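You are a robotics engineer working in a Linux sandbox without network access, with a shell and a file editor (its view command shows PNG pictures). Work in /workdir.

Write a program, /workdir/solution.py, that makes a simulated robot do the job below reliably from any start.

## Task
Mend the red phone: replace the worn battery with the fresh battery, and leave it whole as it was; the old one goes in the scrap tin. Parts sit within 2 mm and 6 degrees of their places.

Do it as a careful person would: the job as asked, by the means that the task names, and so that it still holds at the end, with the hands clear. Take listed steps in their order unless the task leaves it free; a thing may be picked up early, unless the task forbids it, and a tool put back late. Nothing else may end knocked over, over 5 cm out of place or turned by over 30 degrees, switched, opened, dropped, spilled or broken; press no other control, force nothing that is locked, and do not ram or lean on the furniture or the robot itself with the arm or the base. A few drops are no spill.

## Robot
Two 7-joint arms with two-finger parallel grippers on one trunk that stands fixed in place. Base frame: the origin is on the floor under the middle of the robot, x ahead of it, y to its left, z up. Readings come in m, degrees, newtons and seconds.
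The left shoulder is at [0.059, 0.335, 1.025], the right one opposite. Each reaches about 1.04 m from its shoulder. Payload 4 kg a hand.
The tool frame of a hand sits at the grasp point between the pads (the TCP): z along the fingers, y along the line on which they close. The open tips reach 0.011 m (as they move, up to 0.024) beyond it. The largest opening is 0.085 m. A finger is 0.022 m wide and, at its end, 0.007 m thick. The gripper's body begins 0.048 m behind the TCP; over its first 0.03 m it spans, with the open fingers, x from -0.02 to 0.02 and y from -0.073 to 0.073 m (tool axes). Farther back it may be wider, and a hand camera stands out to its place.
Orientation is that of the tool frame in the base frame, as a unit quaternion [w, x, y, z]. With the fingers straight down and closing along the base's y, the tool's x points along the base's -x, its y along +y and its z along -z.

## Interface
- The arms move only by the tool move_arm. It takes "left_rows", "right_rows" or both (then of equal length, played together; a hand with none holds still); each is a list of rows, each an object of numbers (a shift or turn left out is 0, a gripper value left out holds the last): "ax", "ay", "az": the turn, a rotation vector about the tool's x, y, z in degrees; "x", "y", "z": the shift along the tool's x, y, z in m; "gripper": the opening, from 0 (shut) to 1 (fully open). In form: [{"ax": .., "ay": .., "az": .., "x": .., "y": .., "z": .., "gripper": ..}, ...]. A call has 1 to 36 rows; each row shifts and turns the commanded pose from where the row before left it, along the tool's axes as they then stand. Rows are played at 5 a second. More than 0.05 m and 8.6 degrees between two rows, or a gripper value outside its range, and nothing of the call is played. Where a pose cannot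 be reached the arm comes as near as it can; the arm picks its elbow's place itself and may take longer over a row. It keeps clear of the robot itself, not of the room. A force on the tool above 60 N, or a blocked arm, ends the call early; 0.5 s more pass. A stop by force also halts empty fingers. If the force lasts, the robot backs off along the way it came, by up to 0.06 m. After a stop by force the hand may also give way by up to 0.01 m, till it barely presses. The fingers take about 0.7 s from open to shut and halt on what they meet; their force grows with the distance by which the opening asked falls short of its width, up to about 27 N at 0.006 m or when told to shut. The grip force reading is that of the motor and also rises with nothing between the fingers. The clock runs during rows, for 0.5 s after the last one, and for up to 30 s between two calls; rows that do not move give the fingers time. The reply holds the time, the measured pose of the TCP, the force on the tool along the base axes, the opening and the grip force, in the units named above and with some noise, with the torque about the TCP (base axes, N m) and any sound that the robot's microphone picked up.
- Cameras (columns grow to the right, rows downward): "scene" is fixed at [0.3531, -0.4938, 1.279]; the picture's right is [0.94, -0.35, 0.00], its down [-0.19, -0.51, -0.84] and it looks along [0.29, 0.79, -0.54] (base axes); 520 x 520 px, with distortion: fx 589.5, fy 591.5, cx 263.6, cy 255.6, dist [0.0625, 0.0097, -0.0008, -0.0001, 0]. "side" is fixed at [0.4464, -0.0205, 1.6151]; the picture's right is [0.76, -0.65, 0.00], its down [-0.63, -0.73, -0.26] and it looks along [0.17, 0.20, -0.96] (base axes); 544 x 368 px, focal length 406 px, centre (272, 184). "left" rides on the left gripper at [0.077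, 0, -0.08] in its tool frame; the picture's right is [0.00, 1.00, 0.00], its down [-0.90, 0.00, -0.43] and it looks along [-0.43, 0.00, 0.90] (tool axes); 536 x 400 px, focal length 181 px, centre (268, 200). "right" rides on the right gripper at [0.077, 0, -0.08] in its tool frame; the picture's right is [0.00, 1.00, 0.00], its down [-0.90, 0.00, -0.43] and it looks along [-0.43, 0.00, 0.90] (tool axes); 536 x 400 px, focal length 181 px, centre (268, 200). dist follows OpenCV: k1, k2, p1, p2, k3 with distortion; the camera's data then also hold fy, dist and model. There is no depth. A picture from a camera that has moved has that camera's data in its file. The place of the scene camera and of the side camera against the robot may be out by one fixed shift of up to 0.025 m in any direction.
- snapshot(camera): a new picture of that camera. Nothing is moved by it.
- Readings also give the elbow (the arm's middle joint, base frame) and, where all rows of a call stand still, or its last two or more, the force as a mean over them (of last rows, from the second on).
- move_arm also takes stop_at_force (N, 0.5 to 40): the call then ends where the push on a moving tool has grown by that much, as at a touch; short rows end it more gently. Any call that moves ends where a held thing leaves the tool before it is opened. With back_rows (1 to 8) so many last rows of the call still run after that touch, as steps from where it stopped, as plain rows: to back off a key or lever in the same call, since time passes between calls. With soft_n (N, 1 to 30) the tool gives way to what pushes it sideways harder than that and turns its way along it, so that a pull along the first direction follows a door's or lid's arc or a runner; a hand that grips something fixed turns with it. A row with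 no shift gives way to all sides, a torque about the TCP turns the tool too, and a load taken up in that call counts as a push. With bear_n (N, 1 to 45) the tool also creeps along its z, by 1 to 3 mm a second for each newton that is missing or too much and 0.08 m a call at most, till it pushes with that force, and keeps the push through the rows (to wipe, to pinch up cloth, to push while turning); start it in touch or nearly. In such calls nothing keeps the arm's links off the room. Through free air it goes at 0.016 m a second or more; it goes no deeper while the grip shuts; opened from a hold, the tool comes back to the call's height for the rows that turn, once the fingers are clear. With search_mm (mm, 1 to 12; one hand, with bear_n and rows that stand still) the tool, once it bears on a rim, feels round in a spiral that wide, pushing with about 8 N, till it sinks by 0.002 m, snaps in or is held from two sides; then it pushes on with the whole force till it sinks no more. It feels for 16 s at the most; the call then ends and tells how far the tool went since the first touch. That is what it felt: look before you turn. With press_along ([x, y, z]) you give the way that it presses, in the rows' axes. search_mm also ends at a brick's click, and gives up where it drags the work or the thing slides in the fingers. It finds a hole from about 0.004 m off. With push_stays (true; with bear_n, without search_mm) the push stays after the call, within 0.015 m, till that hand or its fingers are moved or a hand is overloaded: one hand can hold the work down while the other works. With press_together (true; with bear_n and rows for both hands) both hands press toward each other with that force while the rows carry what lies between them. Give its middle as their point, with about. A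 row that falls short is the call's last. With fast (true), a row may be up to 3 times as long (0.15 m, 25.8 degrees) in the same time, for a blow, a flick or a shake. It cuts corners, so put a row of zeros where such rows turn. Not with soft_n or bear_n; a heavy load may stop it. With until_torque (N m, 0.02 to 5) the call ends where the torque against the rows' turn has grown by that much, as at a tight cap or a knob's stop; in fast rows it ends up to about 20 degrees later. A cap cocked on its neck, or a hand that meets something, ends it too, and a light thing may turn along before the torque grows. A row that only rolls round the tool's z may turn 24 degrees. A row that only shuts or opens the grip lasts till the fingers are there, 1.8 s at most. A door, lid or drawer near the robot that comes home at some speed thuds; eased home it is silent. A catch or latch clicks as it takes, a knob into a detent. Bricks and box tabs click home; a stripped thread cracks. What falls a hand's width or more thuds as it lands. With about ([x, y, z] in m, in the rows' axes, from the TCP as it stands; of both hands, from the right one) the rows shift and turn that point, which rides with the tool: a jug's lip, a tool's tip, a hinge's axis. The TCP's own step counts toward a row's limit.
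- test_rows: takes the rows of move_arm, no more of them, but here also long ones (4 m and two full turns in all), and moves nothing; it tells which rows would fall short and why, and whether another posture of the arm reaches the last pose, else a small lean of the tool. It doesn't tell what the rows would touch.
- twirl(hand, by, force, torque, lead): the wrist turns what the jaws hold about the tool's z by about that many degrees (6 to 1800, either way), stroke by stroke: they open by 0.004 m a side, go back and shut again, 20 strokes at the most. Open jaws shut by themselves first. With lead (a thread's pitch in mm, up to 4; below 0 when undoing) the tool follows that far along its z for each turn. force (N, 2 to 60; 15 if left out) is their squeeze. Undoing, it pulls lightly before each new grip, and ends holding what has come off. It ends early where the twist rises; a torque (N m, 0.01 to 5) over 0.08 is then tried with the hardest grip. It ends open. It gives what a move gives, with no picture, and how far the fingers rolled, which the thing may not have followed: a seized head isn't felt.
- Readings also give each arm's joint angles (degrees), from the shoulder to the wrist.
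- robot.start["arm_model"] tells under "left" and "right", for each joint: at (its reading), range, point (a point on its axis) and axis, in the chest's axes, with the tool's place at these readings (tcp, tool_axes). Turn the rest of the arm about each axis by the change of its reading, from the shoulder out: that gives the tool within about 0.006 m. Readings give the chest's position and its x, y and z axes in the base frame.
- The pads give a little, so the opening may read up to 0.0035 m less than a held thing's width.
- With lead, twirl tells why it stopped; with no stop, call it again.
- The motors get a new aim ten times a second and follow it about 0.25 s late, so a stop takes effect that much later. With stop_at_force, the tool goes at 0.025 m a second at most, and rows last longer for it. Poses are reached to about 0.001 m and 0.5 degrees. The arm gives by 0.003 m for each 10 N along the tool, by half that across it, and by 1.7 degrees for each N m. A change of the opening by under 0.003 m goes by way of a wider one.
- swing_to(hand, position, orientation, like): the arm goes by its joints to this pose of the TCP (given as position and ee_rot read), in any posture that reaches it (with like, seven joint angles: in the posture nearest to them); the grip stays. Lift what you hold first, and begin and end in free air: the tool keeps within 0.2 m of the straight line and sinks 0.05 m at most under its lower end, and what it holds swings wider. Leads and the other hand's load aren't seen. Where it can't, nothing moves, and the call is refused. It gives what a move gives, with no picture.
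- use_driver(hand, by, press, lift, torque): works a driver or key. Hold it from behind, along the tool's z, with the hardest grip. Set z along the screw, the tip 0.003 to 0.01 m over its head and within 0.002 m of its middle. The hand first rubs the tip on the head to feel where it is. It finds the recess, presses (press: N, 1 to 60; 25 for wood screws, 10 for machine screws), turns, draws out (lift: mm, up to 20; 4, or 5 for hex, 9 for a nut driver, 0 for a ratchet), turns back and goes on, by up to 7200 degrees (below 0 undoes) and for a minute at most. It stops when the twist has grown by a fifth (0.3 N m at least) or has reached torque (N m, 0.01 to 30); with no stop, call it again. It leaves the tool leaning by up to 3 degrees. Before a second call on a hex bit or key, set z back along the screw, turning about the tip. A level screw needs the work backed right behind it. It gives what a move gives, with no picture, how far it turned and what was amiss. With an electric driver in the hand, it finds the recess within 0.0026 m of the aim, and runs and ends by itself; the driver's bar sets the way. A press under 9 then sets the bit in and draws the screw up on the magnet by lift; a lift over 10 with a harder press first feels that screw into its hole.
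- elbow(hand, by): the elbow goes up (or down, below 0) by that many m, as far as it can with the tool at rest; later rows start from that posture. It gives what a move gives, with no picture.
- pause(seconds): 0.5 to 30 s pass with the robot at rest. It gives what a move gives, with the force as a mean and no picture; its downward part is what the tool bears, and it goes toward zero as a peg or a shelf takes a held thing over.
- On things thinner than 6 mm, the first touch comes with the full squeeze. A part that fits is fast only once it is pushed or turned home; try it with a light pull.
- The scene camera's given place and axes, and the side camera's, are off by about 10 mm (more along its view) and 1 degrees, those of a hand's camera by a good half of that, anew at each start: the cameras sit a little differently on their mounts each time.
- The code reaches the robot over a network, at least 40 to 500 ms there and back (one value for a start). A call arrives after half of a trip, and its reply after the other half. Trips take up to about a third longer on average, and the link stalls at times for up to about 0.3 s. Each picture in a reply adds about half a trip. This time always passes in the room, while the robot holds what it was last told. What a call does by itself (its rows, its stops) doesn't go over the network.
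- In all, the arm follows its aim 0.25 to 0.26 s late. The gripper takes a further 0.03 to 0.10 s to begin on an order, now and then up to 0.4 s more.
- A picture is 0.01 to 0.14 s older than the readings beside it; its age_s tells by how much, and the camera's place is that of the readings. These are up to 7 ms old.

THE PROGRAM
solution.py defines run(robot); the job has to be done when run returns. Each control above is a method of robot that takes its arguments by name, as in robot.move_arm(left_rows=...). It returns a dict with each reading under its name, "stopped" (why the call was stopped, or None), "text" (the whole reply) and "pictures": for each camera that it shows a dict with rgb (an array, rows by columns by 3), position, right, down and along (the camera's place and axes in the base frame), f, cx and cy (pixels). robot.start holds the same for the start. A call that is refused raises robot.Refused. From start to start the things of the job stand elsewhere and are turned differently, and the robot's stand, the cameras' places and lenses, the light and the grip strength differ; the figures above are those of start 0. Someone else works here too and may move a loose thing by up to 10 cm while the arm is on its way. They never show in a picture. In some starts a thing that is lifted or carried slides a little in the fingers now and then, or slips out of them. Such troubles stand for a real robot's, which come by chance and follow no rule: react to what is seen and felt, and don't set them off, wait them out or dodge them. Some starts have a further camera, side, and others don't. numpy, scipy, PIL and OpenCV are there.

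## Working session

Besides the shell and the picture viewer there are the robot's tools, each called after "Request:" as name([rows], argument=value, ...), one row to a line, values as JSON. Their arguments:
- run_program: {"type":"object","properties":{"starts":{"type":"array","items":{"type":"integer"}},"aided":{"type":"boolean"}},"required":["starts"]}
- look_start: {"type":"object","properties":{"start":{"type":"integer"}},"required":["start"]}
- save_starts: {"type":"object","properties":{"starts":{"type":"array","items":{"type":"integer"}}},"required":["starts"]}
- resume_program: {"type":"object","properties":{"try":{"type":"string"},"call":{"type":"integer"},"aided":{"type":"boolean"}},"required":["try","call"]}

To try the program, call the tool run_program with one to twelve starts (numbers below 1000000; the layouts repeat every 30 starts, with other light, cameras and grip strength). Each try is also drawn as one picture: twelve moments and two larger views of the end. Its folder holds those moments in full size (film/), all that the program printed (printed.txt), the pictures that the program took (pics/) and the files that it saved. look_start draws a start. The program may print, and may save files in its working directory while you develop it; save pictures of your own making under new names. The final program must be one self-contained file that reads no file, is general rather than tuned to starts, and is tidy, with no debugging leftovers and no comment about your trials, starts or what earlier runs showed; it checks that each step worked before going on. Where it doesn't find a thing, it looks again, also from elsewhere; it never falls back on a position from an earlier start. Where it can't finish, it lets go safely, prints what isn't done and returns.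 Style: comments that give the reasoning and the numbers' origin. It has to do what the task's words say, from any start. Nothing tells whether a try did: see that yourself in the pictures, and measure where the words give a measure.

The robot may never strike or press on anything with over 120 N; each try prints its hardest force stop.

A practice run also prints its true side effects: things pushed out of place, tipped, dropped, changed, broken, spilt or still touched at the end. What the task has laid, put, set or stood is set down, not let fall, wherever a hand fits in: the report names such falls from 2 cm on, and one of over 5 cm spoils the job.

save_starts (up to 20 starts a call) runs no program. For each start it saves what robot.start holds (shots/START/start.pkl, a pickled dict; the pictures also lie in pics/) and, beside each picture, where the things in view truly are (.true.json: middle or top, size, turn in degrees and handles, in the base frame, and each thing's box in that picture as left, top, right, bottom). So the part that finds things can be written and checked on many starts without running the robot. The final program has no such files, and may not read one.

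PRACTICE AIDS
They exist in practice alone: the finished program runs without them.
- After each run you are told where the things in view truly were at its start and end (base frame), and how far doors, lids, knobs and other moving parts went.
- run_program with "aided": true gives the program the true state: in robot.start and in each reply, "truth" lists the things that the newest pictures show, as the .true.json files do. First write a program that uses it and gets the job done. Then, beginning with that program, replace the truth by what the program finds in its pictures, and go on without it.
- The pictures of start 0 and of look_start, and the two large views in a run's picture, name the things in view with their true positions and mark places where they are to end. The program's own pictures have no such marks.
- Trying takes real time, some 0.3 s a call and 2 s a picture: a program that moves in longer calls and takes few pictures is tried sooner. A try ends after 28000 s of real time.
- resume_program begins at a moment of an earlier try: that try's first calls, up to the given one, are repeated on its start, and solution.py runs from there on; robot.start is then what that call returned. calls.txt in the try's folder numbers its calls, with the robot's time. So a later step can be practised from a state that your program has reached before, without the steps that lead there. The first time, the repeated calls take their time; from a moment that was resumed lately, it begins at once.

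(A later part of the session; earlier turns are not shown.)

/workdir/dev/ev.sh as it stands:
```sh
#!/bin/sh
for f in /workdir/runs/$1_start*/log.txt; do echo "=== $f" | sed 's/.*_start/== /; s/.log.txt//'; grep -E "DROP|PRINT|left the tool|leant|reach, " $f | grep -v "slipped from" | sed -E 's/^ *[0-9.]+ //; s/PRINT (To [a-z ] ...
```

```bash
cd /workdir/dev; sed -n 271,520p p_job.py; cat dbg.py drop.py flip.py; ./ev.sh 028
```

```text
        # The hand takes up half of a slope here, and the other half when it lays the part level.
        slope = np.degrees(np.arcsin((pose @ upright)[2, 0]))
        ends = (raised(end @ upright, 30 * MM) for end in (pose, self.facing(place, upright)))
        pitch = least_pitch(*ends, wanted=lean + slope / 2)
        # Pitched fingers are raised by what the corner of their tips hangs lower.
        tips = (0, 0, 11 * MM * np.sin(np.radians(abs(pitch))) - bite)
        goal = pose @ where @ pointing_down(tips, turned, pitch) @ frame((0, 0, -tip_reach(span)))
        if not self.reach_round(part, pose, goal, span, bite):
            return False
        # Shut in one go, the tips can ride up over a thin edge.
        arm.set_gap(span + 3 * MM, span - 1 * MM, span - 4.5 * MM, span - SQUEEZE)
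        if abs(arm.gap - span) > 3 * MM:
            raise Mishap(f"the fingers missed the {part.name}")
        self.held, self.span, self.gripped_at, self.in_hand = part, span, arm.pose, inverse(arm.pose) @ pose
        return True

    def slide(self, part, pose, shift):
        """Draws a part along under the fingertips."""
        above = self.tips_over(pose, 15 * MM)
        self.approach(above)
        self.arm.move(above, step=10 * MM, gap=PRESSING_GAP, stop_at=4)
        if self.arm.feel_down(20 * MM):
            self.arm.draw(shift)
            self.last_seen[part] = frame(shift) @ pose

    def pick(self, part, pose, place, grips):
        """Pulls a part straight up, by the first grip that has room. Tells whether one had."""
        if self.face[part].period == 180:
            pose = pose @ spin(wrapped(self.grip_yaw(pose) - yaw_of(pose)))
        if not any(self.grip(part, pose, place, *grip) for grip in grips):
            return False
        # The catches let go at under 10 N; a much harder pull means that something is caught.
        if self.arm.move(raised(self.arm.aim, 10 * MM), step=2 * MM, stop_at=20):
            self.check_grip()
            raise Mishap(f"the {part.name} does not come up")
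        self.rise()
        self.measure_grip()
        return True

    def bring(self, pose, **options):
        """Moves the held part to a pose. Tells whether it was stopped on the way."""
        stopped = self.arm.move(pose @ inverse(self.in_hand), **options)
        self.check_grip()
        return stopped

    def bring_over(self, place):
        """Carries the held part to above a place, at travelling height, and sees how it sits."""
        self.rise()
        here, height = self.arm.pose @ self.in_hand, self.bench + TRAVEL_HEIGHT + self.held.thickness
        # A part that slips askew over the phone's edge lands badly, so it is turned clear of the phone.
        near, far = sorted((here, place), key=lambda pose: distance(pose, self.phone))
        if distance(near, self.phone) < 20 * MM and abs(wrapped(yaw_of(far) - yaw_of(near), 180)) > 20:
            self.bring(self.facing(level((*far[:2, 3], height), yaw_of(self.phone)), inverse(self.in_hand)))
        self.bring(raised(place, height - place[2, 3]))
        self.measure_grip()

    def height_over(self, pose):
        return (self.arm.pose @ self.in_hand)[2, 3] - pose[2, 3]

    def release(self):
        part = self.held
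        self.last_seen[part] = levelled(self.arm.pose @ self.in_hand)
        self.held = None
        self.arm.set_gap(self.span + FINGER_PLAY)
        self.rise()

    def let_go(self):
        """After a mishap: puts back what is still between the fingers, opens them and rises."""
        if self.held and self.arm.gap > self.span - 3 * MM:
            origin = self.gripped_at
            if distance(origin, self.arm.pose) > 5 * MM:
                self.rise()
                self.arm.move(raised(origin, self.arm.aim[2, 3] - origin[2, 3]))
            self.arm.move(raised(origin, -5 * MM), step=2 * MM, stop_at=3)
        if self.held:
            self.release()
        elif self.arm.tip_height < self.bench + TRAVEL_HEIGHT:
            self.arm.set_gap(min(self.arm.gap + FINGER_PLAY, OPEN))
            self.rise()

    def set_down(self, place):
        """Carries the held part to a resting place, and lets go once it is borne at that height."""
        part, place = self.held, self.facing(place, inverse(self.in_hand))
        self.bring_over(place)
        touched = self.bring(raised(place, 6 * MM), step=5 * MM, stop_at=4) or self.arm.feel_down(14 * MM)
        self.check_grip()
        # One view tells a held part's height to 5 mm at worst; a touch higher up is an obstacle.
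        if not touched or self.height_over(place) > 6 * MM:
            raise Mishap(f"the place for the {part.name} does not feel as it looked")
        self.release()
        return self.see(part)

    def see(self, part):
        """The part's pose, if it lies about where it was last let go."""
        pose = self.last_seen[part]
        view = self.look_over(pose, self.grip_yaw(pose))
        found = self.face[part].find(view, pose, radius=20 * MM, turn=18)
        if found is None:
            raise Mishap(f"the {part.name} is not where it was put")
        # One view tells the distance poorly: slide along the line of sight to the height felt.
        ray = found[:3, 3] - view.eye[:3, 3]
        return frame(ray * (pose[2, 3] - found[2, 3]) / ray[2]) @ found

    # ---- The steps ----

    def on_bench(self, part, pose):
        return tilt_of(pose) < 1 and abs(pose[2, 3] - part.thickness - self.bench) < 2 * MM

    def in_tin(self, pose):
        inside = np.abs(WORN.corners(inverse(self.tin) @ pose, 0)[:, :2]) < TIN_HALF_SIZE + 3 * MM
        return inside.all() and pose[2, 3] < self.bench + 20 * MM

    def move_to_open(self, part, pose, yaws=(0, 90)):
        """Lays a part on the open bench by any grip. If none has room, it is drawn that way first."""
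        bench = self.map_bench(part, pose)
        spot = bench.spot(part, yaws)
        if spot is None or not self.pick(part, pose, spot, part.grips(pose)):
            self.slide(part, pose, bench.way_out(part, pose))
            raise Mishap(f"the fingers found no room round the {part.name}")
        return self.set_down(spot)

    def take(self, part, pose, place):
        """Picks a part up squarely across its middle. One that leans or is hemmed in is moved first."""
        square = [(frame(), part.width)]
        if tilt_of(pose) > 12 or not self.pick(part, pose, place, square):
            self.move_to_open(part, pose)
            if not self.pick(part, self.locate(part), place, square):
                raise Mishap(f"the fingers found no room beside the {part.name}")

    def turn_over(self, part, pose):
        """Stands a part on one end, 15 degrees past upright, and lets it topple onto its other face."""
        arm = self.arm
        short, long = sorted((part.length, part.width))
        crosswise = 90 if long == part.width else 0
        self.move_to_open(part, pose, yaws=[crosswise])
        pose = self.locate(part)
        # The hand takes the near end leaning one way, and lets go leaning the other way.
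        near_end = level(pose[:3, 3], wrapped(yaw_of(pose) + crosswise, 180)) @ frame((-0.33 * long, 0, 0))
        if not self.grip(part, pose, pose, inverse(pose) @ near_end, short, lean=29):
            raise Mishap(f"the fingers found no room beside the {part.name}")
        # A lean toward the robot's right, 60 degrees off the arm, keeps the elbow from the door.
        yaw = least_yaw(pose[:3, 3]) + 235
        upright = pointing_down(pose[:3, 3] + (0, 0, TRAVEL_HEIGHT + long), yaw)
        upright = upright @ frame(turn=(0, -least_pitch(upright), 0))
        leaning = pointing_down((0, 0, 0), yaw, -76)
        corners = part.corners(leaning @ self.in_hand, 0)
        foot = corners[np.argsort(corners[:, 2])[:2]].mean(axis=0)
        leaning[:3, 3] = carry_points(level(pose[:3, 3], yaw), (-long / 2, 0, -part.thickness)) - foot
        arm.move(raised(arm.aim, long), step=10 * MM)
        for tool in (upright, raised(leaning, TRAVEL_HEIGHT)):
            arm.move(tool)
        if not arm.move(raised(leaning, 5 * MM), step=5 * MM, stop_at=3):
            arm.feel_down(10 * MM)
        arm.set_gap(OPEN)
        self.held, self.face[part], self.last_seen[part] = None, part.front, level(pose[:3, 3], yaw + crosswise)
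        for tool in (raised(arm.aim, TRAVEL_HEIGHT), upright):
            arm.move(tool)
        pose = self.locate(part)
        if self.face[part] is not part.front:
            raise Mishap(f"the {part.name} still lies face down")
        return pose

    def lay_aside(self, part):
        pose = self.locate(part)
        if not self.on_bench(part, pose):
            self.move_to_open(part, pose)

    def scrap(self, part):
        self.locate_tin(self.survey())
        pose = self.locate(part)
        if self.in_tin(pose):
            return
        # In the middle of the tin, the battery and the fingers fit at any turn.
        middle = self.tin[:3, 3] + (0, 0, part.thickness)
        place = level(middle, max(yaw_of(self.phone), least_yaw(middle)))
        self.take(part, pose, place)
        pose = self.set_down(place)
        # The tin is loose, and may have been moved meanwhile.
        self.locate_tin(self.survey())
        if not self.in_tin(pose):
            raise Mishap(f"the {part.name} is not in the tin")

    def put_on(self, part):
        arm, seat = self.arm, self.phone @ part.seat
        pose = self.locate(part)
        if self.face[part] is not part.front:
            pose = self.turn_over(part, pose)
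        self.take(part, pose, seat)
        self.bring_over(seat)
        arm.latched = False
        # A seat takes a part from about 1 mm off. After two misses, try a little to each side.
        for nudge in ((0, 0), (0, 0), (0.7, 0), (-0.7, 0), (0, 0.6), (0, -0.6)):
            target = seat @ frame((*np.array(nudge) * MM, 0))
            self.bring(raised(target, 9 * MM), step=5 * MM)
            self.measure_grip()
            self.bring(raised(target, 9 * MM))
            self.bring(raised(target, -3 * MM), step=1.5 * MM, stop_at=3)
            if not arm.latched:
                arm.press()
                self.check_grip()
            # So near its seat without a snap, it is the fingertips that bear: press it home after.
            if arm.latched or self.height_over(seat) < 1 * MM:
                break
        self.release()
        # Opening the fingers can pop a part loose again, so it is always pressed home.
        height = self.press_on(seat)
        pose = self.see(part)
        if height is None or abs(height - seat[2, 3]) > 1 * MM or not arm.latched:
            raise Mishap(f"the {part.name} did not snap home")
        if distance(pose, seat) > 2 * MM or abs(wrapped(yaw_of(pose) - yaw_of(seat), part.front.period)) > 3:
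            raise Mishap(f"the {part.name} sits askew")

    def withdraw(self):
        self.let_go()
        if self.phone is not None:
            self.look_from(self.phone[:3, 3] + (-0.12, 0.05, 0.18), 0)


def run(robot):
    repair = Repair(robot)
    steps = [("take off the back shell", repair.lay_aside, SHELL),
             ("take off the strap", repair.lay_aside, STRAP),
             ("put the worn battery in the scrap tin", repair.scrap, WORN),
             ("put in the fresh battery", repair.put_on, FRESH),
             ("put on the strap", repair.put_on, STRAP),
             ("put on the back shell", repair.put_on, SHELL)]
    try:
        repair.get_ready()
        while steps:
            words, step, part = steps[0]
            for _ in range(TRIES):
                try:
                    step(part)
                    break
                except Mishap as mishap:
                    print(f"To {words}: {mishap}.")
                    repair.let_go()
            else:
                raise Stuck(f"{TRIES} goes failed")
            steps.pop(0)
        print("The phone is mended.")
    except (Stuck, robot.Refused) as reason:
        print(f"Stopped: {reason}. Not done: {'; '.join(words for words, _, _ in steps)}.")
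    repair.withdraw()


# ======================= development only =======================
import pickle as _pickle, time as _time, traceback as _tb, builtins as _b
_LOG = open('log.txt', 'w'); _SHOTS = []; _ST = {'truth': {}, 't': 0, 'n': 0, 'emax': 0, 'rep': None}
def _log(*a): _b.print('%6.1f #%d' % (_ST['t'], _ST['n']), *a, file=_LOG, flush=True)
def print(*a):
    _log('PRINT', *a)
    if not a[0].startswith('To '): _b.print(*a)
_NAMES = {SHELL: 'red back shell', STRAP: 'battery strap', WORN: 'worn battery', FRESH: 'fresh battery'}
def _p(T): return 'None' if T is None else '(%.1f %.1f %.1f y%.1f t%.1f)' % (*T[:3, 3] * 1000, yaw_of(T), tilt_of(T))
def _true(part):
    t = _ST['truth'].get(_NAMES[part])
    return '' if not t else 'true(%d %d %.1f y%d t%d)' % (round(t['centre'][0] * 1000), round(t['centre'][1] * 1000), t['centre'][2] * 1000 + part.thickness * 500, t['yaw'] + 90, t['tilt'])
def _hook(r, name, kw): return getattr(r, name)(**kw)
class _Proxy:
    def __init__(s, r): s.r = r; s.start = r.start; s.Refused = r.Refused
    def __getattr__(s, name):
        def call(**kw):
            rep = _hook(s.r, name, kw); _ST['n'] += 1
            if 'time_s' in rep: _ST['t'] = rep['time_s']; _ST['last'] = rep; _ST['emax'] = max(_ST['emax'], rep['left_elbow'][1])
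            if _ST['n'] <= 3: _log('elbow', rep['left_elbow'] if 'left_elbow' in rep else '')
            ex = [l[:90] for l in rep['text'].split('\n') if not l.startswith(('left_', 'right_', 'time_s', 'chest', 'left joints', 'right joints', 'taken'))]
            if ex: _log('     ', name, [l[:17] if 'as much as was asked' in l or 'grew' in l else l for l in ex], rep.get('left_position'), rep.get('left_ft_force'), rep.get('left_finger_gap'))
            if name == 'snapshot':
                t = rep.get('truth') or []
                if isinstance(t, dict): t = t['things']
                _ST['truth'] = {x['name']: x for x in t}
                R = _ST['rep']; pic = dict(rep['pictures'][kw['camera']])
                tag = '/'.join(f.name for f in _tb.extract_stack() if f.name in Repair.__dict__)
                pic.update(rgb=cv2.imencode('.png', pic['rgb'])[1], tag=tag, tool=R.arm.pose.copy(), gap=R.arm.gap, truth=_ST['truth'], held=R.held and R.held.name, in_hand=R.in_hand, n=_ST['n'], mount=R.arm.camera.mount, stated=R.arm.camera.stated, phone=R.phone, bench=R.bench, part=_ST.get('part'))
                _SHOTS.append(pic)
            return rep
        return call
def _wrap(cls, name, show):
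    f = getattr(cls, name)
    def g(s, *a, **k):
        r = f(s, *a, **k); _log(name, show(s, r, *a, **k)); return r
    setattr(cls, name, g)
def _pre(cls, name):
    f = getattr(cls, name)
    def g(s, part, *a):
        _ST['part'] = part.name; _log('==', name, part.name, a, 'elbow max', _ST['emax']); return f(s, part, *a)
    setattr(cls, name, g)
for _n in ('lay_aside', 'scrap', 'put_on'): _pre(Repair, _n)
_wrap(Repair, 'measure_camera', lambda s, r, *a: '%s %s bench %.4f mount %s %s' % (r, _p(s.phone), s.bench, np.round((inverse(s.arm.camera.stated) @ s.arm.camera.mount)[:3, 3] * 1000, 1), _true(SHELL)))
_wrap(Repair, 'locate_tin', lambda s, r, *a: '%s %s' % (_p(s.tin), {k: _ST['truth'].get('tin', {}).get(k) for k in ('top', 'yaw')}))
_wrap(Repair, 'measure', lambda s, r, part, pose: ('' if s.face[part] is part.front else 'BACK ') + 'from ' + _p(pose) + ' -> ' + _p(r) + _true(part))
_wrap(Repair, 'reach_round', lambda s, r, part, pose, goal, span, bite: '%s span %.0f goal %s deeper %.1f F %.1f' % (r, span * 1000, _p(goal), (inverse(goal) @ s.arm.pose)[2, 3] * 1000, s.arm.push))
_wrap(Arm, 'draw', lambda s, r, shift: '%s to %s' % (np.round(shift * 1000), _p(s.pose)))
_wrap(Repair, 'see', lambda s, r, part: _p(r) + _true(part))
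_wrap(Repair, 'measure_grip', lambda s, r: '%s %s hand %s' % (_p(s.arm.pose @ s.in_hand), _true(s.held), np.round(s.in_hand[:3, 3] * 1000, 1)))
_wrap(Repair, 'press_on', lambda s, r, pose, **k: 'None' if r is None else '%.1f over, latched %d' % ((r - pose[2, 3]) * 1000, s.arm.latched))
_wrap(Repair, 'height_over', lambda s, r, pose: '%.1f at %s F %.1f' % (r * 1000, _p(s.arm.pose @ s.in_hand), s.arm.push))
_wrap(Arm, 'set_gap', lambda s, r, *g: '%.1f at %s tips %.1f F %s' % (s.gap * 1000, _p(s.pose), s.tip_height * 1000, _ST['last']['left_ft_force']))
_wrap(FreeBench, 'spot', lambda s, r, part, yaws: _p(r))
_init = Repair.__init__
def _i(s, robot): _init(s, robot); _ST['rep'] = s
Repair.__init__ = _i
_run = run
def run(robot):
    t0 = _time.process_time()
    try: _run(_Proxy(robot))
    finally:
        _log('end; elbow max', _ST['emax'], 'cpu %.0f' % (_time.process_time() - t0)); _pickle.dump(_SHOTS, open('shots.pkl', 'wb'))
# drops the held part at random moments, to practise recovery
import random as _random
_P_DROP = 0.009  # per 3 mm of way
TRIES = 12
def _hook(r, name, kw):
    R = _ST['rep']
    if 'rng' not in _ST: _ST['rng'] = _random.Random(int(abs(r.start['left_position'][0] * 1e7 + r.start['left_ft_force'][0] * 1e3 + r.start['left_ft_force'][1] * 1e2)) + _SEED)
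    if name == 'move_arm' and R is not None and R.held and R.arm.gap > R.span - 0.003 and 'left_rows' in kw and not any('gripper' in x for x in kw['left_rows']):
        rows = [dict(x) for x in kw['left_rows']]
        for k, x in enumerate(rows):
            way = np.linalg.norm([x.get(a, 0) for a in 'xyz'])
            if _ST['rng'].random() < _P_DROP * (0.6 if R.held is SHELL else 1.6) * (np.hypot(x.get('x', 0), x.get('y', 0)) + 0.1 * abs(x.get('z', 0))) / 0.003:
                rows = rows[:k + 2]; rows[k]['gripper'] = (R.span + 0.010) / OPEN
                rep = r.move_arm(**{**kw, 'left_rows': rows})
                rep2 = r.move_arm(left_rows=[{'x': 0.0}] * 2)
                rep3 = r.move_arm(left_rows=[{'gripper': (R.span - 0.008) / OPEN}, {'x': 0.0}])
                t = r.snapshot(camera='scene').get('truth') or []
                t = t['things'] if isinstance(t, dict) else t
                _log('DROP', R.held.name, 'at', rep3['left_position'], [(x['centre'], x['yaw'], x['tilt']) for x in t if x['name'] == _NAMES[R.held]])
                rep3['stopped'] = 'dropped'; rep3['text'] += '\n' + '\n'.join(l for l in (rep['text'] + '\n' + rep2['text']).split('\n') if l.startswith('heard'))
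                return rep3
    return getattr(r, name)(**kw)
_SEED = 4
# turns the fresh battery and the strap face down first, to practise the recovery
_put_on = Repair.put_on
def _flipped_put_on(s, part):
    if part.back is not None and part.name not in _ST:
        _ST[part.name] = 1; _log('FLIPPING')
        s.turn_over(part, s.locate(part))
        _log('STILL UP')
    _put_on(s, part)
Repair.put_on = _flipped_put_on
_search = Repair.search
def _short(s, part):
    if 'turn_over' in [f.name for f in _tb.extract_stack()] and s.face[part] is part.front: yield s.last_seen[part]
    else: yield from _search(s, part)
Repair.search = _short
== 0
#130       move_arm ['left hand out of reach, approached as far as the arm can: row 8 (row 8: joint 4 at its end'] [0.7112, -0.049
#142       move_arm ['left hand out of reach, approached as far as the arm can: row 10 (row 10: joint 4 at its e'] [0.6893, -0.048
#143       move_arm ['left hand out of reach, approached as far as the arm can: row 1 (row 1: joint 4 at its end'] [0.6883, -0.047
#145       move_arm ['left hand out of reach, approached as far as the arm can: row 1 (row 1: joint 4 at its end'] [0.6881, -0.046
#150       move_arm ['left hand out of reach, approached as far as the arm can: row 1 (row 1: joint 4 at its end'] [0.6866, -0.046
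#151       move_arm ['left hand out of reach, approached as far as the arm can: row 5 (row 5: joint 4 at its end'] [0.6989, -0.047
#159       move_arm ['left hand out of reach, approached as far as the arm can: row 6 (row 6: joint 4 at its end'] [0.6988, -0.031
#221 NATURAL row 9 at 0.6493, 0.119, 0.8196
#222       move_arm ['left hand out of reach, approached as far as the arm can: row 18 (row 18: joint 4 at its e'] [0.6643, 0.1194
#236       move_arm ['the left upper arm leant on something, up to 23 N'] [0.6595, 0.2091, 0.8042] [0.0, -0.4, -1.0] 0.0853
#237 the strap still lies face down.
#238       move_arm ['the left upper arm leant on something, up to 23 N'] [0.6605, 0.1504, 0.7955] [0.8, 0.7, -0.7] 0.0853
#242       move_arm ['the left upper arm leant on something, up to 18 N'] [0.5162, 0.1675, 0.88] [-0.5, -0.1, 0.4] 0.0853
#244       move_arm ['the left upper arm leant on something, up to 15 N'] [0.5674, -0.0092, 0.9306] [0.1, 0.1, -0.1] 0.0853
#281       move_arm ['left hand out of reach, approached as far as the arm can: row 18 (row 18: joint 4 at its e'] [0.6632, 0.1137
#292       move_arm ['the left upper arm leant on something, up to 17 N'] [0.6759, 0.1768, 0.8023] [-0.3, 0.0, 0.0] 0.0849
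#294       move_arm ['the left upper arm leant on something, up to 18 N'] [0.6796, 0.118, 0.819] [0.4, -0.7, 0.6] 0.0849
#353 The phone is mended.
== 1
#88 NATURAL row 8 at 0.6107, 0.263, 0.8029
#148 the fresh battery still lies face down.
#253 NATURAL row 9 at 0.5033, 0.1489, 0.8192
#322 The phone is mended.
== 16
#147 the fresh battery still lies face down.
#267 the strap still lies face down.
#292 the place for the strap does not feel as it looked.
#318 the place for the strap does not feel as it looked.
#348 the place for the strap does not feel as it looked.
#380 the place for the strap does not feel as it looked.
#410 the place for the strap does not feel as it looked.
#525 The phone is mended.
== 2
#153 the fresh battery still lies face down.
#271 the strap still lies face down.
#289 the fingers missed the strap.
#315 NATURAL row 4 at 0.5521, 0.1931, 0.765
#315 the fingers missed the strap.
#339 the fingers missed the strap.
#367 the fingers missed the strap.
#392 the place for the strap does not feel as it looked.
#541 The phone is mended.
== 27
#142       move_arm ['left hand out of reach, approached as far as the arm can: row 12 (row 12: joint 4 at its e'] [0.73, 0.052, 0
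#143       move_arm ['left hand out of reach, approached as far as the arm can: row 1 (row 1: joint 4 at its end'] [0.7292, 0.0534
#144       move_arm ['left hand out of reach, approached as far as the arm can: row 1 (row 1: joint 4 at its end'] [0.7279, 0.0544
#148       move_arm ['left hand out of reach, approached as far as the arm can: row 1 (row 1: joint 4 at its end'] [0.7267, 0.0547
#149       move_arm ['left hand out of reach, approached as far as the arm can: row 6 (row 6: joint 4 at its end'] [0.7475, 0.053,
#215       move_arm ['left hand out of reach, approached as far as the arm can: row 17 (row 17: joint 4 at its e'] [0.7135, 0.2182
#216       move_arm ['left hand out of reach, approached as far as the arm can: row 3 (row 3: joint 4 at its end'] [0.7108, 0.2191
#217       move_arm ['left hand out of reach, approached as far as the arm can: row 3 (row 3: joint 4 at its end'] [0.708, 0.22, 0
#221       move_arm ['left hand out of reach, approached as far as the arm can: row 1 (row 1: joint 4 at its end'] [0.7075, 0.2196
#229 the strap still lies face down.
#254 the place for the strap does not feel as it looked.
#291 the place for the strap does not feel as it looked.
#347       move_arm ['left hand out of reach, approached as far as the arm can: row 17 (row 17: joint 4 at its e'] [0.7115, 0.2156
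#348       move_arm ['left hand out of reach, approached as far as the arm can: row 7 (row 7: joint 4 at its end'] [0.7076, 0.2179
#349       move_arm ['left hand out of reach, approached as far as the arm can: row 2 (row 2: joint 4 at its end'] [0.7061, 0.2182
#353       move_arm ['left hand out of reach, approached as far as the arm can: row 1 (row 1: joint 4 at its end'] [0.705, 0.219, 
#363 the strap still lies face down.
#398       move_arm ['left hand out of reach, approached as far as the arm can: row 17 (row 17: joint 4 at its e'] [0.7134, 0.2173
#399       move_arm ['left hand out of reach, approached as far as the arm can: row 3 (row 3: joint 4 at its end'] [0.7102, 0.2173
#400       move_arm ['left hand out of reach, approached as far as the arm can: row 3 (row 3: joint 4 at its end'] [0.7078, 0.2189
#404       move_arm ['left hand out of reach, approached as far as the arm can: row 1 (row 1: joint 4 at its end'] [0.707, 0.2192,
#416 the strap still lies face down.
#433 the fingers missed the strap.
#476       move_arm ['left hand out of reach, approached as far as the arm can: row 17 (row 17: joint 4 at its e'] [0.7129, 0.216,
#477       move_arm ['left hand out of reach, approached as far as the arm can: row 4 (row 4: joint 4 at its end'] [0.7097, 0.2168
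#478       move_arm ['left hand out of reach, approached as far as the arm can: row 4 (row 4: joint 4 at its end'] [0.7067, 0.2186
#482       move_arm ['left hand out of reach, approached as far as the arm can: row 1 (row 1: joint 4 at its end'] [0.7059, 0.2198
#567 The phone is mended.
== 9
#150 the fresh battery still lies face down.
#235       move_arm ['left hand out of reach, approached as far as the arm can: row 2 (row 2: joint 4 at its end'] [0.7946, 0.2352
#241       move_arm ['left hand out of reach, approached as far as the arm can: row 18 (row 18: joint 4 at its e'] [0.785, 0.2404,
#242       move_arm ['left hand out of reach, approached as far as the arm can: row 4 (row 4: joint 4 at its end'] [0.785, 0.2424,
#244       move_arm ['left hand out of reach, approached as far as the arm can: row 6 (row 6: joint 4 at its end'] [0.7859, 0.242,
#245       move_arm ['left hand out of reach, approached as far as the arm can: row 1 (row 1: joint 4 at its end'] [0.7855, 0.2436
#246       move_arm ['left hand out of reach, approached as far as the arm can: row 6 (row 6: joint 4 at its end'] [0.7857, 0.2426
#247       move_arm ['left hand out of reach, approached as far as the arm can: row 1 (row 1: joint 4 at its end'] [0.7855, 0.2428
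#248       move_arm ['left hand out of reach, approached as far as the arm can: row 4 (row 4: joint 4 at its end'] [0.7854, 0.2429
#249       move_arm ['left hand out of reach, approached as far as the arm can: row 1 (row 1: joint 4 at its end'] [0.7859, 0.2445
#250       move_arm ['left hand out of reach, approached as far as the arm can: row 3 (row 3: joint 4 at its end'] [0.7856, 0.2441
#251       move_arm ['left hand out of reach, approached as far as the arm can: row 1 (row 1: joint 4 at its end'] [0.7854, 0.2445
#252       move_arm ['left hand out of reach, approached as far as the arm can: row 3 (row 3: joint 4 at its end'] [0.7859, 0.2441
#253       move_arm ['left hand out of reach, approached as far as the arm can: row 1 (row 1: joint 4 at its end'] [0.7864, 0.2446
#254       move_arm ['left hand out of reach, approached as far as the arm can: row 3 (row 3: joint 4 at its end'] [0.786, 0.2443,
#255       move_arm ['left hand out of reach, approached as far as the arm can: row 1 (row 1: joint 4 at its end'] [0.786, 0.2442,
#257       move_arm ['left hand out of reach, approached as far as the arm can: row 1 (row 1: joint 4 at its end'] [0.7843, 0.2432
#258       move_arm ['left hand out of reach, approached as far as the arm can: row 3 (row 3: joint 4 at its end'] [0.7826, 0.243,
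#260       move_arm ['left hand out of reach, approached as far as the arm can: row 2 (row 2: joint 4 at its end'] [0.7811, 0.2416
#261       move_arm ['left hand out of reach, approached as far as the arm can: row 2 (row 2: joint 4 at its end'] [0.78, 0.2404, 
#262       move_arm ['left hand out of reach, approached as far as the arm can: row 4 (row 4: joint 4 at its end'] [0.7802, 0.2399
#291       move_arm ['left hand out of reach, approached as far as the arm can: row 16 (row 16: joint 4 at its e'] [0.7228, 0.22, 
#292       move_arm ['left hand out of reach, approached as far as the arm can: row 4 (row 4: joint 4 at its end'] [0.7187, 0.2222
#293       move_arm ['left hand out of reach, approached as far as the arm can: row 3 (row 3: joint 4 at its end'] [0.7156, 0.2233
#297       move_arm ['left hand out of reach, approached as far as the arm can: row 1 (row 1: joint 4 at its end'] [0.7149, 0.2234
#396 The phone is mended.
```

```bash
cd /workdir/runs; sed -n '/FLIPPING/,$p' 028_start0/log.txt | cut -c1-220 | sed -n 1,170p
```

```text
 215.7 #103 FLIPPING
 231.8 #109 measure from (613.7 -42.2 754.2 y-5.9 t0.6) -> (614.0 -41.6 755.7 y-5.8 t0.0)true(614 -41 756.2 y-6 t0)
 239.8 #113 locate_tin (593.8 208.5 743.7 y10.0 t0.0) {'top': [0.594, 0.21, 0.744], 'yaw': -79.0}
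 239.8 #113 spot (712.1 -50.4 744.2 y-0.1 t0.0)
 251.0 #117 reach_round True span 45 goal (610.2 -41.2 775.0 y-5.8 t10.0) deeper 0.8 F 0.7
 253.6 #118 set_gap 45.2 at (610.2 -41.9 774.6 y-5.6 t10.0) tips 751.1 F [0.6, -0.9, 0.0]
 258.1 #121 measure_grip (614.5 -42.9 784.3 y-5.7 t0.0) true(614 -42 785.2 y-6 t0) hand [-0.5 -0.5 19.3]
 261.0 #123 measure_grip (711.1 -50.2 784.7 y-0.3 t0.0) true(711 -50 785.2 y0 t0) hand [-0.6 -0.5 19.3]
 266.7 #125       move_arm ['stopped in row 8 '] [0.7084, -0.0509, 0.7633] [0.5, -0.1, 0.9] 0.0452
 266.7 #125 height_over 0.2 at (712.4 -51.5 744.4 y-0.3 t0.0) F 0.9
 268.6 #126 set_gap 53.3 at (708.8 -49.9 763.6 y-0.2 t10.1) tips 741.5 F [-1.4, 0.0, 0.0]
 273.1 #129 see (711.7 -51.3 744.4 y-0.3 t0.5)true(712 -51 744.2 y0 t0)
 276.5 #130       move_arm ['left hand out of reach, approached as far as the arm can: row 8 (row 8: joint 4 at its end'] [0.7112, -0.0498, 0.7986] [2.0, 0.4, -0.2] 0.0854
 280.6 #133 measure from (712.4 -51.5 744.4 y-0.3 t0.0) -> (711.8 -51.0 744.1 y-0.3 t0.0)true(712 -51 744.2 y0 t0)
 294.1 #139 reach_round True span 45 goal (681.4 -50.8 764.4 y-0.3 t29.0) deeper -0.4 F -1.1
 296.5 #140 set_gap 45.3 at (681.7 -50.9 764.5 y0.0 t29.2) tips 740.0 F [-0.3, -0.7, 0.7]
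 302.9 #142       move_arm ['left hand out of reach, approached as far as the arm can: row 10 (row 10: joint 4 at its e'] [0.6893, -0.0481, 0.8302] [0.0, 0.4, -0.5] 0.0453
 304.3 #143       move_arm ['left hand out of reach, approached as far as the arm can: row 1 (row 1: joint 4 at its end'] [0.6883, -0.0473, 0.8305] [-0.8, 0.3, -0.3] 0.0453
 306.8 #145       move_arm ['left hand out of reach, approached as far as the arm can: row 1 (row 1: joint 4 at its end'] [0.6881, -0.0466, 0.8301] [-1.4, -0.2, -0.3] 0.0453
 312.7 #148 set_gap 85.7 at (687.4 -47.1 820.8 y60.8 t43.3) tips 798.1 F [-0.1, -0.4, 0.2]
 316.3 #150       move_arm ['left hand out of reach, approached as far as the arm can: row 1 (row 1: joint 4 at its end'] [0.6866, -0.0461, 0.8607] [0.4, 0.1, -0.3] 0.0857
 318.9 #151       move_arm ['left hand out of reach, approached as far as the arm can: row 5 (row 5: joint 4 at its end'] [0.6989, -0.0475, 0.8237] [-0.5, 0.4, -0.6] 0.0857
 325.5 #154 measure from (711.8 -51.0 744.1 y209.4 t0.0) -> (701.0 -30.2 744.1 y58.9 t0.0)true(701 -30 744.2 y59 t0)
 325.5 #154 STILL UP
 325.5 #154 == put_on fresh battery () elbow max 0.3573
 333.5 #158 measure from (701.0 -30.2 744.1 y58.9 t0.0) -> (701.1 -30.1 743.7 y59.0 t0.0)true(701 -30 744.2 y59 t0)
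 337.2 #159       move_arm ['left hand out of reach, approached as far as the arm can: row 6 (row 6: joint 4 at its end'] [0.6988, -0.0311, 0.8172] [0.9, 0.2, -0.3] 0.0857
 347.8 #164 reach_round True span 45 goal (700.4 -31.4 762.1 y59.0 t4.0) deeper 0.4 F 0.4
 350.2 #165 set_gap 45.1 at (699.8 -31.1 762.7 y59.6 t3.8) tips 740.0 F [0.1, -0.6, 3.4]
 355.8 #168 measure_grip (700.3 -29.3 785.2 y59.4 t0.0) true(700 -29 786.2 y59 t0) hand [-0.4 -0.5 18.9]
 362.1 #171 measure_grip (671.4 49.2 783.7 y-0.0 t0.0) true(671 49 784.2 y0 t1) hand [-0.4 -0.5 19. ]
 364.5 #173 measure_grip (672.2 49.0 776.2 y0.0 t0.0) true(672 50 777.2 y0 t1) hand [-0.4 -0.5 19. ]
 369.4 #175       move_arm ['heard: snap', 'stopped in row 9 '] [0.6697, 0.0502, 0.7861] [0.0, -0.5, 0.2] 0.0451
 371.3 #176 set_gap 53.1 at (669.8 50.2 786.2 y0.1 t4.1) tips 764.6 F [-0.4, 0.5, -0.1]
 379.4 #180       move_arm ['stopped in row 8 '] [0.6711, 0.0491, 0.7923] [-0.9, 0.6, 1.0] 0.0201
 383.6 #182 press_on 0.0 over, latched 1
 386.0 #184 see (671.4 49.6 767.2 y-0.1 t0.7)true(671 50 768.2 y0 t0)
 386.0 #184 FLIPPING
 393.4 #188 measure from (678.5 119.2 745.0 y89.8 t0.0) -> (678.3 118.7 745.7 y90.6 t0.0)true(678 119 745.8 y90 t0)
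 402.9 #192 locate_tin (593.8 208.5 743.7 y10.0 t0.0) {'top': [0.594, 0.21, 0.744], 'yaw': -79.0}
 402.9 #192 spot (678.4 119.6 745.2 y89.9 t0.0)
 416.3 #196 reach_round True span 53 goal (678.3 118.7 761.4 y90.6 t0.0) deeper -0.1 F -0.1
 418.9 #197 set_gap 52.9 at (678.6 119.0 761.7 y90.6 t0.0) tips 741.2 F [0.1, -0.2, 2.9]
 423.9 #200 measure_grip (678.6 119.7 783.2 y91.0 t0.0) true(678 119 783.8 y91 t0) hand [-0.7 -0.5 18.5]
 427.8 #203 measure_grip (678.3 119.8 785.4 y89.8 t0.0) true(678 119 785.8 y90 t0) hand [-0.7 -0.5 18.5]
 433.6 #205       move_arm ['stopped in row 7 '] [0.6779, 0.1184, 0.7633] [-0.2, 0.2, 0.4] 0.0529
 433.6 #205 height_over -0.4 at (678.4 119.1 744.8 y89.8 t0.0) F 0.4
 435.5 #206 set_gap 61.3 at (677.9 118.4 763.3 y89.6 t0.0) tips 744.6 F [-0.7, 0.6, 0.2]
 440.0 #209 see (678.3 119.0 744.8 y89.5 t1.3)true(678 119 745.8 y90 t0)
 448.6 #213 measure from (678.4 119.1 744.8 y89.8 t0.0) -> (678.2 118.5 745.0 y89.5 t0.0)true(678 119 745.8 y90 t0)
 465.1 #219 reach_round True span 18 goal (648.9 118.8 766.9 y-0.5 t29.0) deeper 0.3 F -0.6
 467.7 #220 set_gap 18.2 at (649.2 118.6 766.8 y-0.8 t29.2) tips 740.1 F [-0.1, -0.3, 0.2]
 471.0 #221       move_arm ['stopped in row 9 (left hand): the held thing left the tool; the commanded pose is now the '] [0.6493, 0.119, 0.8196] [0.7, -0.6, -0.4] 0.0103
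 475.9 #222       move_arm ['left hand out of reach, approached as far as the arm can: row 18 (row 18: joint 4 at its e'] [0.6643, 0.1194, 0.8294] [-0.4, -0.1, 0.3] 0.0103
 489.6 #224       move_arm ['stopped in row 10'] [0.671, 0.113, 0.7943] [0.5, -0.8, -0.2] 0.0103
 492.0 #225 set_gap 85.3 at (671.0 113.0 794.3 y220.5 t76.0) tips 780.9 F [0.0, 0.5, 0.0]
 513.2 #231 measure from (678.2 118.5 745.0 y-49.3 t0.0) -> Nonetrue(659 144 745.8 y94 t180)
 532.2 #236       move_arm ['the left upper arm leant on something, up to 23 N'] [0.6595, 0.2091, 0.8042] [0.0, -0.4, -1.0] 0.0853
 532.2 #237 measure BACK from (678.2 118.5 745.0 y-49.3 t0.0) -> (659.7 144.2 745.3 y-85.2 t4.2)true(659 144 745.8 y94 t180)
 532.2 #237 PRINT To put on the strap: the strap still lies face down.
 532.2 #237 == put_on strap () elbow max 0.4318
 535.7 #238       move_arm ['the left upper arm leant on something, up to 23 N'] [0.6605, 0.1504, 0.7955] [0.8, 0.7, -0.7] 0.0853
 539.7 #241 measure BACK from (659.7 144.2 745.3 y-85.2 t4.2) -> (659.9 143.2 746.2 y-84.4 t4.1)true(659 144 745.8 y94 t180)
 545.1 #242       move_arm ['the left upper arm leant on something, up to 18 N'] [0.5162, 0.1675, 0.88] [-0.5, -0.1, 0.4] 0.0853
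 548.7 #244       move_arm ['the left upper arm leant on something, up to 15 N'] [0.5674, -0.0092, 0.9306] [0.1, 0.1, -0.1] 0.0853
 548.7 #245 locate_tin (593.8 208.5 743.7 y10.0 t0.0) {'top': [0.594, 0.21, 0.744], 'yaw': -79.0}
 548.7 #245 spot (678.4 119.6 745.2 y89.9 t0.0)
 572.9 #255 reach_round True span 53 goal (660.8 143.2 759.8 y95.6 t4.0) deeper -1.0 F 3.1
 575.6 #256 set_gap 53.1 at (662.9 143.6 762.1 y95.8 t3.3) tips 739.7 F [1.5, 0.6, 3.8]
 580.5 #259 measure_grip (660.5 148.9 779.7 y96.3 t3.3) true(659 145 785.8 y96 t179) hand [-5.5 -1.8 22.7]
 584.7 #262 measure_grip (678.4 121.0 783.1 y89.2 t0.0) true(677 116 789.8 y89 t177) hand [-5.9 -1.7 23. ]
 591.3 #264       move_arm ['stopped in row 12'] [0.6779, 0.1142, 0.7631] [0.5, -0.2, 0.6] 0.0531
 591.3 #264 height_over -5.4 at (678.5 118.8 739.8 y89.6 t0.2) F 0.6
 593.1 #265 set_gap 61.1 at (677.9 114.1 763.1 y89.7 t4.2) tips 741.9 F [0.3, 0.4, 0.0]
 597.6 #268 see (677.6 117.1 739.8 y89.4 t1.7)true(677 114 745.8 y90 t180)
 605.6 #272 measure BACK from (678.5 118.8 739.8 y89.6 t0.0) -> (678.1 113.7 746.1 y90.9 t4.6)true(677 114 745.8 y90 t180)
 622.4 #278 reach_round True span 18 goal (648.8 113.3 765.6 y0.9 t29.0) deeper -0.4 F -0.6
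 624.9 #279 set_gap 18.0 at (648.8 113.3 766.4 y1.1 t29.1) tips 739.7 F [-0.2, -0.2, 2.9]
 632.0 #281       move_arm ['left hand out of reach, approached as far as the arm can: row 18 (row 18: joint 4 at its e'] [0.6632, 0.1137, 0.8294] [-0.5, -0.9, 0.0] 0.018
 644.5 #284       move_arm ['stopped in row 2 '] [0.6712, 0.1075, 0.794] [-0.5, 0.6, 0.7] 0.018
 646.8 #285 set_gap 84.9 at (670.8 107.7 794.0 y220.3 t75.8) tips 780.6 F [-0.4, 1.0, -0.3]
 668.1 #292       move_arm ['the left upper arm leant on something, up to 17 N'] [0.6759, 0.1768, 0.8023] [-0.3, 0.0, 0.0] 0.0849
 668.1 #293 measure from (678.1 113.7 746.1 y-49.7 t0.0) -> (675.8 111.6 748.5 y-50.6 t7.0)true(675 112 748.8 y129 t7)
 675.0 #294       move_arm ['the left upper arm leant on something, up to 18 N'] [0.6796, 0.118, 0.819] [0.4, -0.7, 0.6] 0.0849
 685.5 #299 reach_round True span 53 goal (677.2 112.9 764.2 y129.4 t7.0) deeper 0.4 F 0.0
 688.1 #300 set_gap 52.9 at (676.8 113.5 764.2 y129.3 t7.0) tips 739.6 F [-0.5, -0.1, -0.3]
 693.2 #303 measure_grip (676.3 112.6 788.3 y129.5 t7.0) true(676 112 788.8 y129 t7) hand [ 0.3 -0.5 16.3]
 700.9 #306 measure_grip (673.1 49.0 782.5 y-0.4 t0.0) true(673 49 782.8 y0 t1) hand [ 0.4 -0.5 18.1]
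 703.2 #308 measure_grip (671.8 49.2 778.2 y0.1 t0.0) true(672 50 778.8 y0 t1) hand [ 0.3 -0.5 18.2]
 708.2 #310       move_arm ['heard: snap', 'stopped in row 9 '] [0.6714, 0.0499, 0.7867] [1.6, 0.0, 0.4] 0.0529
 710.0 #311 set_gap 61.2 at (671.4 49.8 786.8 y0.1 t0.8) tips 767.8 F [-0.4, -0.3, -0.3]
 717.9 #315       move_arm ['stopped in row 6 '] [0.6705, 0.0497, 0.7935] [-0.2, 0.5, 0.6] 0.0205
 722.0 #317 press_on -0.2 over, latched 1
 724.5 #319 see (670.8 49.5 768.5 y0.5 t3.3)true(671 50 769.8 y0 t0)
 724.5 #319 == put_on back shell () elbow max 0.4425
 732.0 #323 measure from (527.8 65.8 746.6 y89.8 t0.0) -> (528.1 65.5 747.1 y89.9 t3.0)true(527 66 747.8 y90 t0)
 752.3 #333 reach_round True span 58 goal (528.8 65.4 760.6 y89.9 t3.0) deeper 0.3 F 0.8
 754.9 #334 set_gap 58.0 at (528.9 65.2 761.1 y90.0 t2.8) tips 739.9 F [0.4, 1.3, 2.5]
 759.9 #337 measure_grip (527.3 66.0 788.5 y89.8 t0.0) true(527 66 789.8 y90 t0) hand [-0.4 -0.5 14.5]
 766.9 #340 measure_grip (678.8 48.9 786.4 y0.0 t0.0) true(679 49 787.8 y0 t0) hand [-0.4 -0.6 14.1]
 769.4 #342 measure_grip (678.3 49.5 779.6 y-0.0 t0.0) true(679 50 780.8 y0 t0) hand [-0.2 -0.5 13.9]
 774.4 #344       move_arm ['heard: snap', 'stopped in row 10'] [0.6776, 0.0492, 0.7847] [-0.7, 1.6, -1.7] 0.058
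 776.5 #345 set_gap 66.4 at (677.9 48.6 785.3 y0.1 t3.2) tips 765.6 F [-0.2, 0.0, 0.3]
 784.5 #349       move_arm ['stopped in row 7 '] [0.6795, 0.0493, 0.7949] [-0.2, -0.7, 0.9] 0.0204
 788.5 #351 press_on -0.1 over, latched 1
 791.0 #353 see (678.4 49.7 770.8 y-0.1 t0.9)true(678 50 771.8 y0 t0)
 791.0 #353 PRINT The phone is mended.
 794.8 #355 end; elbow max 0.4425 cpu 51
```

```bash
cd /workdir/runs; awk '/#2[5-9][0-9] |#3[0-2][0-9] /' 028_start16/log.txt | cut -c1-190 | head -50; echo; awk '/#2[7-9][0-9] |#3[0-9][0-9] /' 028_start2/log.txt | cut -c1-190 | head -60
```

```text
 567.7 #250 reach_round True span 18 goal (496.8 -29.0 767.0 y0.7 t29.0) deeper -0.3 F 0.3
 569.9 #251 set_gap 17.9 at (496.3 -29.0 767.1 y0.7 t29.0) tips 740.4 F [0.4, -0.2, -0.2]
 588.1 #256       move_arm ['stopped in row 6 '] [0.5173, -0.0316, 0.7887] [0.5, -0.1, 0.2] 0.0179
 590.3 #257 set_gap 85.3 at (518.4 -31.6 788.6 y202.1 t75.8) tips 775.2 F [-0.4, -0.3, -0.1]
 611.0 #263 measure from (526.1 -28.7 745.1 y-67.9 t0.0) -> Nonetrue(523 -29 745.8 y112 t180)
 624.4 #267 measure BACK from (526.1 -28.7 745.1 y-67.9 t0.0) -> (523.5 -29.1 745.8 y-67.0 t4.6)true(523 -29 745.8 y112 t180)
 624.4 #267 PRINT To put on the strap: the strap still lies face down.
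 624.4 #267 == put_on strap () elbow max 0.3413
 637.1 #273 measure BACK from (523.5 -29.1 745.8 y-67.0 t4.6) -> (523.6 -29.5 744.8 y-67.9 t0.0)true(523 -29 745.8 y112 t180)
 644.3 #277 locate_tin (617.6 215.3 743.6 y18.0 t0.0) {'top': [0.619, 0.215, 0.744], 'yaw': -73.0}
 644.3 #277 spot (526.1 -29.9 745.1 y90.0 t0.0)
 661.4 #283 reach_round True span 53 goal (523.6 -29.5 758.2 y112.1 t0.0) deeper -0.5 F 1.4
 668.6 #284 set_gap 53.0 at (524.2 -30.1 760.5 y112.4 t0.1) tips 739.9 F [-0.1, -1.4, 3.9]
 673.3 #287 measure_grip (522.7 -24.5 779.3 y111.8 t0.0) true(523 -29 785.8 y113 t180) hand [-6.  -1.1 21.6]
 677.3 #290 measure_grip (524.9 -28.3 780.7 y91.3 t10.4) true(525 -35 791.8 y91 t180) hand [-7.7  0.1 25.9]
 683.7 #292 PRINT To put on the strap: the place for the strap does not feel as it looked.
 685.4 #293       move_arm ['stopped in row 4 '] [0.5266, -0.0322, 0.7621] [0.4, -0.6, 0.8] 0.0531
 687.5 #294 set_gap 60.9 at (526.8 -33.2 761.9 y100.2 t5.8) tips 741.3 F [0.5, 0.6, 0.0]
 689.7 #295 == put_on strap () elbow max 0.3647
 702.0 #301 measure BACK from (525.1 -27.3 735.6 y101.0 t0.0) -> (527.0 -32.9 745.4 y100.1 t0.0)true(526 -33 745.8 y101 t180)
 709.2 #305 locate_tin (617.6 215.3 743.6 y18.0 t0.0) {'top': [0.619, 0.215, 0.744], 'yaw': -73.0}
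 709.2 #305 spot (526.1 -27.9 745.1 y90.0 t0.0)
 723.1 #309 reach_round True span 53 goal (527.0 -32.9 758.8 y100.1 t0.0) deeper -0.1 F 0.1
 726.0 #310 set_gap 53.0 at (525.7 -33.7 760.5 y100.1 t0.2) tips 739.9 F [0.3, -0.8, 3.3]
 730.9 #313 measure_grip (524.6 -24.8 775.4 y100.1 t7.8) true(526 -32 786.8 y100 t180) hand [-7.7 -0.2 25.9]
 735.1 #316 measure_grip (526.2 -28.2 785.4 y91.5 t0.0) true(526 -34 797.8 y90 t172) hand [-7.1 -0.1 26.1]
 741.7 #318 PRINT To put on the strap: the place for the strap does not feel as it looked.
 743.3 #319       move_arm ['stopped in row 4 '] [0.5256, -0.032, 0.7613] [0.8, -0.4, 0.4] 0.053
 745.1 #320 set_gap 60.9 at (525.6 -32.0 761.3 y94.1 t4.2) tips 741.6 F [0.0, -1.2, 0.1]
 747.3 #321 == put_on strap () elbow max 0.3757
 754.6 #325 measure BACK from (525.4 -26.8 734.7 y95.4 t0.0) -> (526.0 -32.9 745.9 y95.0 t4.0)
 763.2 #329 locate_tin (617.6 215.3 743.6 y18.0 t0.0) {'top': None, 'yaw': None}
 763.2 #329 spot (526.1 -29.9 745.1 y90.0 t0.0)

 565.9 #271 measure BACK from (550.8 196.4 745.2 y-45.7 t0.0) -> (549.9 196.6 746.2 y-45.6 t4.5)true(550 197 745.8 y134 t180)
 565.9 #271 PRINT To put on the strap: the strap still lies face down.
 565.9 #271 == put_on strap () elbow max 0.381
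 573.0 #275 measure BACK from (549.9 196.6 746.2 y-45.6 t4.5) -> (549.6 196.6 746.1 y-45.4 t4.6)true(550 197 745.8 y134 t180)
 580.6 #279 locate_tin (680.5 230.8 743.5 y-14.0 t0.0) {'top': [0.682, 0.232, 0.744], 'yaw': -102.0}
 580.6 #279 spot (550.1 196.3 745.0 y89.9 t0.0)
 593.6 #283       move_arm ['stopped in row 8 '] [0.5511, 0.1975, 0.7632] [-0.6, -0.2, 2.3] 0.0612
 593.6 #283 reach_round False span 53 goal (550.1 197.4 759.6 y134.6 t4.0) deeper -3.6 F 2.3
 605.4 #288       move_arm ['stopped in row 7 '] [0.5496, 0.1974, 0.7647] [-0.4, 0.0, 1.5] 0.0262
 605.4 #288 reach_round True span 18 goal (549.3 197.4 763.7 y44.8 t3.2) deeper -1.0 F 1.5
 607.5 #289 set_gap 10.0 at (549.5 197.5 765.0 y44.9 t3.2) tips 739.6 F [0.3, 0.5, -0.2]
 607.5 #289 PRINT To put on the strap: the fingers missed the strap.
 609.1 #290 set_gap 18.2 at (549.5 197.5 765.0 y44.9 t3.2) tips 739.6 F [0.6, 0.2, -0.7]
 611.1 #291 == put_on strap () elbow max 0.381
 621.5 #297 measure BACK from (549.6 196.6 746.1 y-45.4 t4.6) -> (551.7 193.6 745.4 y-48.3 t0.0)true(552 194 745.8 y132 t180)
 627.2 #301 locate_tin (680.5 230.8 743.5 y-14.0 t0.0) {'top': [0.682, 0.232, 0.744], 'yaw': -102.0}
 627.2 #301 spot (550.1 196.3 745.0 y89.9 t0.0)
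 639.5 #305       move_arm ['stopped in row 5 '] [0.5515, 0.1939, 0.7659] [-0.7, -0.1, 0.9] 0.0613
 639.5 #305 reach_round False span 53 goal (551.7 193.6 758.8 y131.7 t0.0) deeper -7.1 F 0.9
 657.1 #314       move_arm ['stopped in row 4 '] [0.5519, 0.1939, 0.7638] [0.9, -0.5, 1.5] 0.0259
 657.1 #314 reach_round True span 18 goal (551.7 193.6 762.7 y41.7 t0.0) deeper -1.1 F 1.5
 659.2 #315       move_arm ['stopped in row 4 (left hand): the held thing left the tool; the commanded pose is now the '] [0.5521, 0.1931, 0.765] [-0.1, -0.4, 2.0] 0.0102
 659.2 #315 set_gap 10.2 at (552.1 193.1 765.0 y41.3 t0.3) tips 740.4 F [-0.1, -0.4, 2.0]
 659.2 #315 PRINT To put on the strap: the fingers missed the strap.
 660.8 #316 set_gap 18.1 at (552.1 193.1 765.0 y41.3 t0.3) tips 740.5 F [0.2, -0.9, -0.1]
 662.8 #317 == put_on strap () elbow max 0.381
 668.6 #321 measure BACK from (551.7 193.6 745.4 y-48.3 t0.0) -> (550.5 195.7 746.3 y-48.9 t4.7)true(550 196 745.8 y131 t180)
 676.3 #325 locate_tin (680.5 230.8 743.5 y-14.0 t0.0) {'top': [0.682, 0.232, 0.744], 'yaw': -102.0}
 676.3 #325 spot (550.1 196.3 745.0 y89.9 t0.0)
 689.2 #329       move_arm ['stopped in row 7 '] [0.5521, 0.1977, 0.7627] [0.5, 0.8, 1.1] 0.0616
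 689.2 #329 reach_round False span 53 goal (551.2 196.4 759.8 y131.1 t4.3) deeper -3.0 F 1.1
 707.4 #338 reach_round True span 18 goal (550.4 196.5 763.9 y41.3 t3.1) deeper -0.8 F 3.4
 710.1 #339 set_gap 8.5 at (550.6 197.2 765.1 y41.7 t3.1) tips 739.8 F [-0.6, 1.5, 3.5]
 710.1 #339 PRINT To put on the strap: the fingers missed the strap.
 711.7 #340 set_gap 16.8 at (550.6 197.3 765.0 y41.1 t2.9) tips 739.7 F [-1.5, 0.4, 2.2]
 713.7 #341 == put_on strap () elbow max 0.381
 723.9 #347 measure BACK from (550.5 195.7 746.3 y-48.9 t4.7) -> (553.5 192.0 745.6 y-51.9 t3.6)true(553 192 745.8 y129 t180)
 729.7 #351 locate_tin (680.5 230.8 743.5 y-14.0 t0.0) {'top': [0.682, 0.232, 0.744], 'yaw': -102.0}
 729.7 #351 spot (550.1 196.3 745.0 y89.9 t0.0)
 742.2 #355       move_arm ['stopped in row 7 '] [0.5546, 0.1917, 0.7641] [-0.9, 0.0, 1.1] 0.0614
 742.2 #355 reach_round False span 53 goal (554.1 192.4 759.2 y128.1 t3.2) deeper -4.9 F 1.1
 762.6 #366       move_arm ['stopped in row 3 '] [0.5546, 0.191, 0.7646] [-0.4, 0.2, 0.6] 0.026
 762.6 #366 reach_round True span 18 goal (553.9 191.6 763.3 y38.0 t2.1) deeper -1.4 F 0.6
 764.8 #367 set_gap 10.0 at (554.3 190.7 765.0 y37.7 t2.0) tips 740.0 F [0.8, -0.2, 2.0]
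 764.8 #367 PRINT To put on the strap: the fingers missed the strap.
 766.4 #368 set_gap 17.9 at (554.5 191.4 765.0 y37.7 t2.0) tips 740.0 F [-0.3, 0.0, 1.1]
 768.4 #369 == put_on strap () elbow max 0.381
 778.3 #375 measure BACK from (553.5 192.0 745.6 y-51.9 t3.6) -> (550.8 196.6 745.1 y-52.0 t3.3)true(550 196 745.8 y129 t180)
 783.8 #379 locate_tin (680.5 230.8 743.5 y-14.0 t0.0) {'top': [0.682, 0.232, 0.744], 'yaw': -102.0}
 783.8 #379 spot (550.1 196.3 745.0 y89.9 t0.0)
 796.6 #383       move_arm ['stopped in row 8 '] [0.5515, 0.1976, 0.7604] [0.6, 0.4, 0.1] 0.0612
 796.6 #383 reach_round True span 53 goal (551.4 197.0 758.7 y128.0 t2.9) deeper -1.8 F 0.1
 799.2 #384 set_gap 53.0 at (552.7 197.6 761.9 y128.2 t2.7) tips 739.7 F [0.6, 1.9, 3.1]
 803.6 #387 measure_grip (548.5 201.0 780.5 y127.2 t3.2) true(551 197 787.8 y128 t180) hand [-4.5 -1.2 23.6]
 807.6 #390 measure_grip (550.3 198.5 781.3 y91.2 t4.3) true(549 192 791.8 y91 t177) hand [-6.1 -1.6 27. ]
 813.8 #392 PRINT To put on the strap: the place for the strap does not feel as it looked.
 824.4 #395       move_arm ['stopped in row 27'] [0.553, 0.1977, 0.762] [0.0, 0.0, 0.6] 0.053
 826.0 #396 set_gap 60.8 at (553.6 198.4 762.2 y128.1 t2.7) tips 741.6 F [-0.5, 0.2, -0.2]
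 827.9 #397 == put_on strap () elbow max 0.381
```

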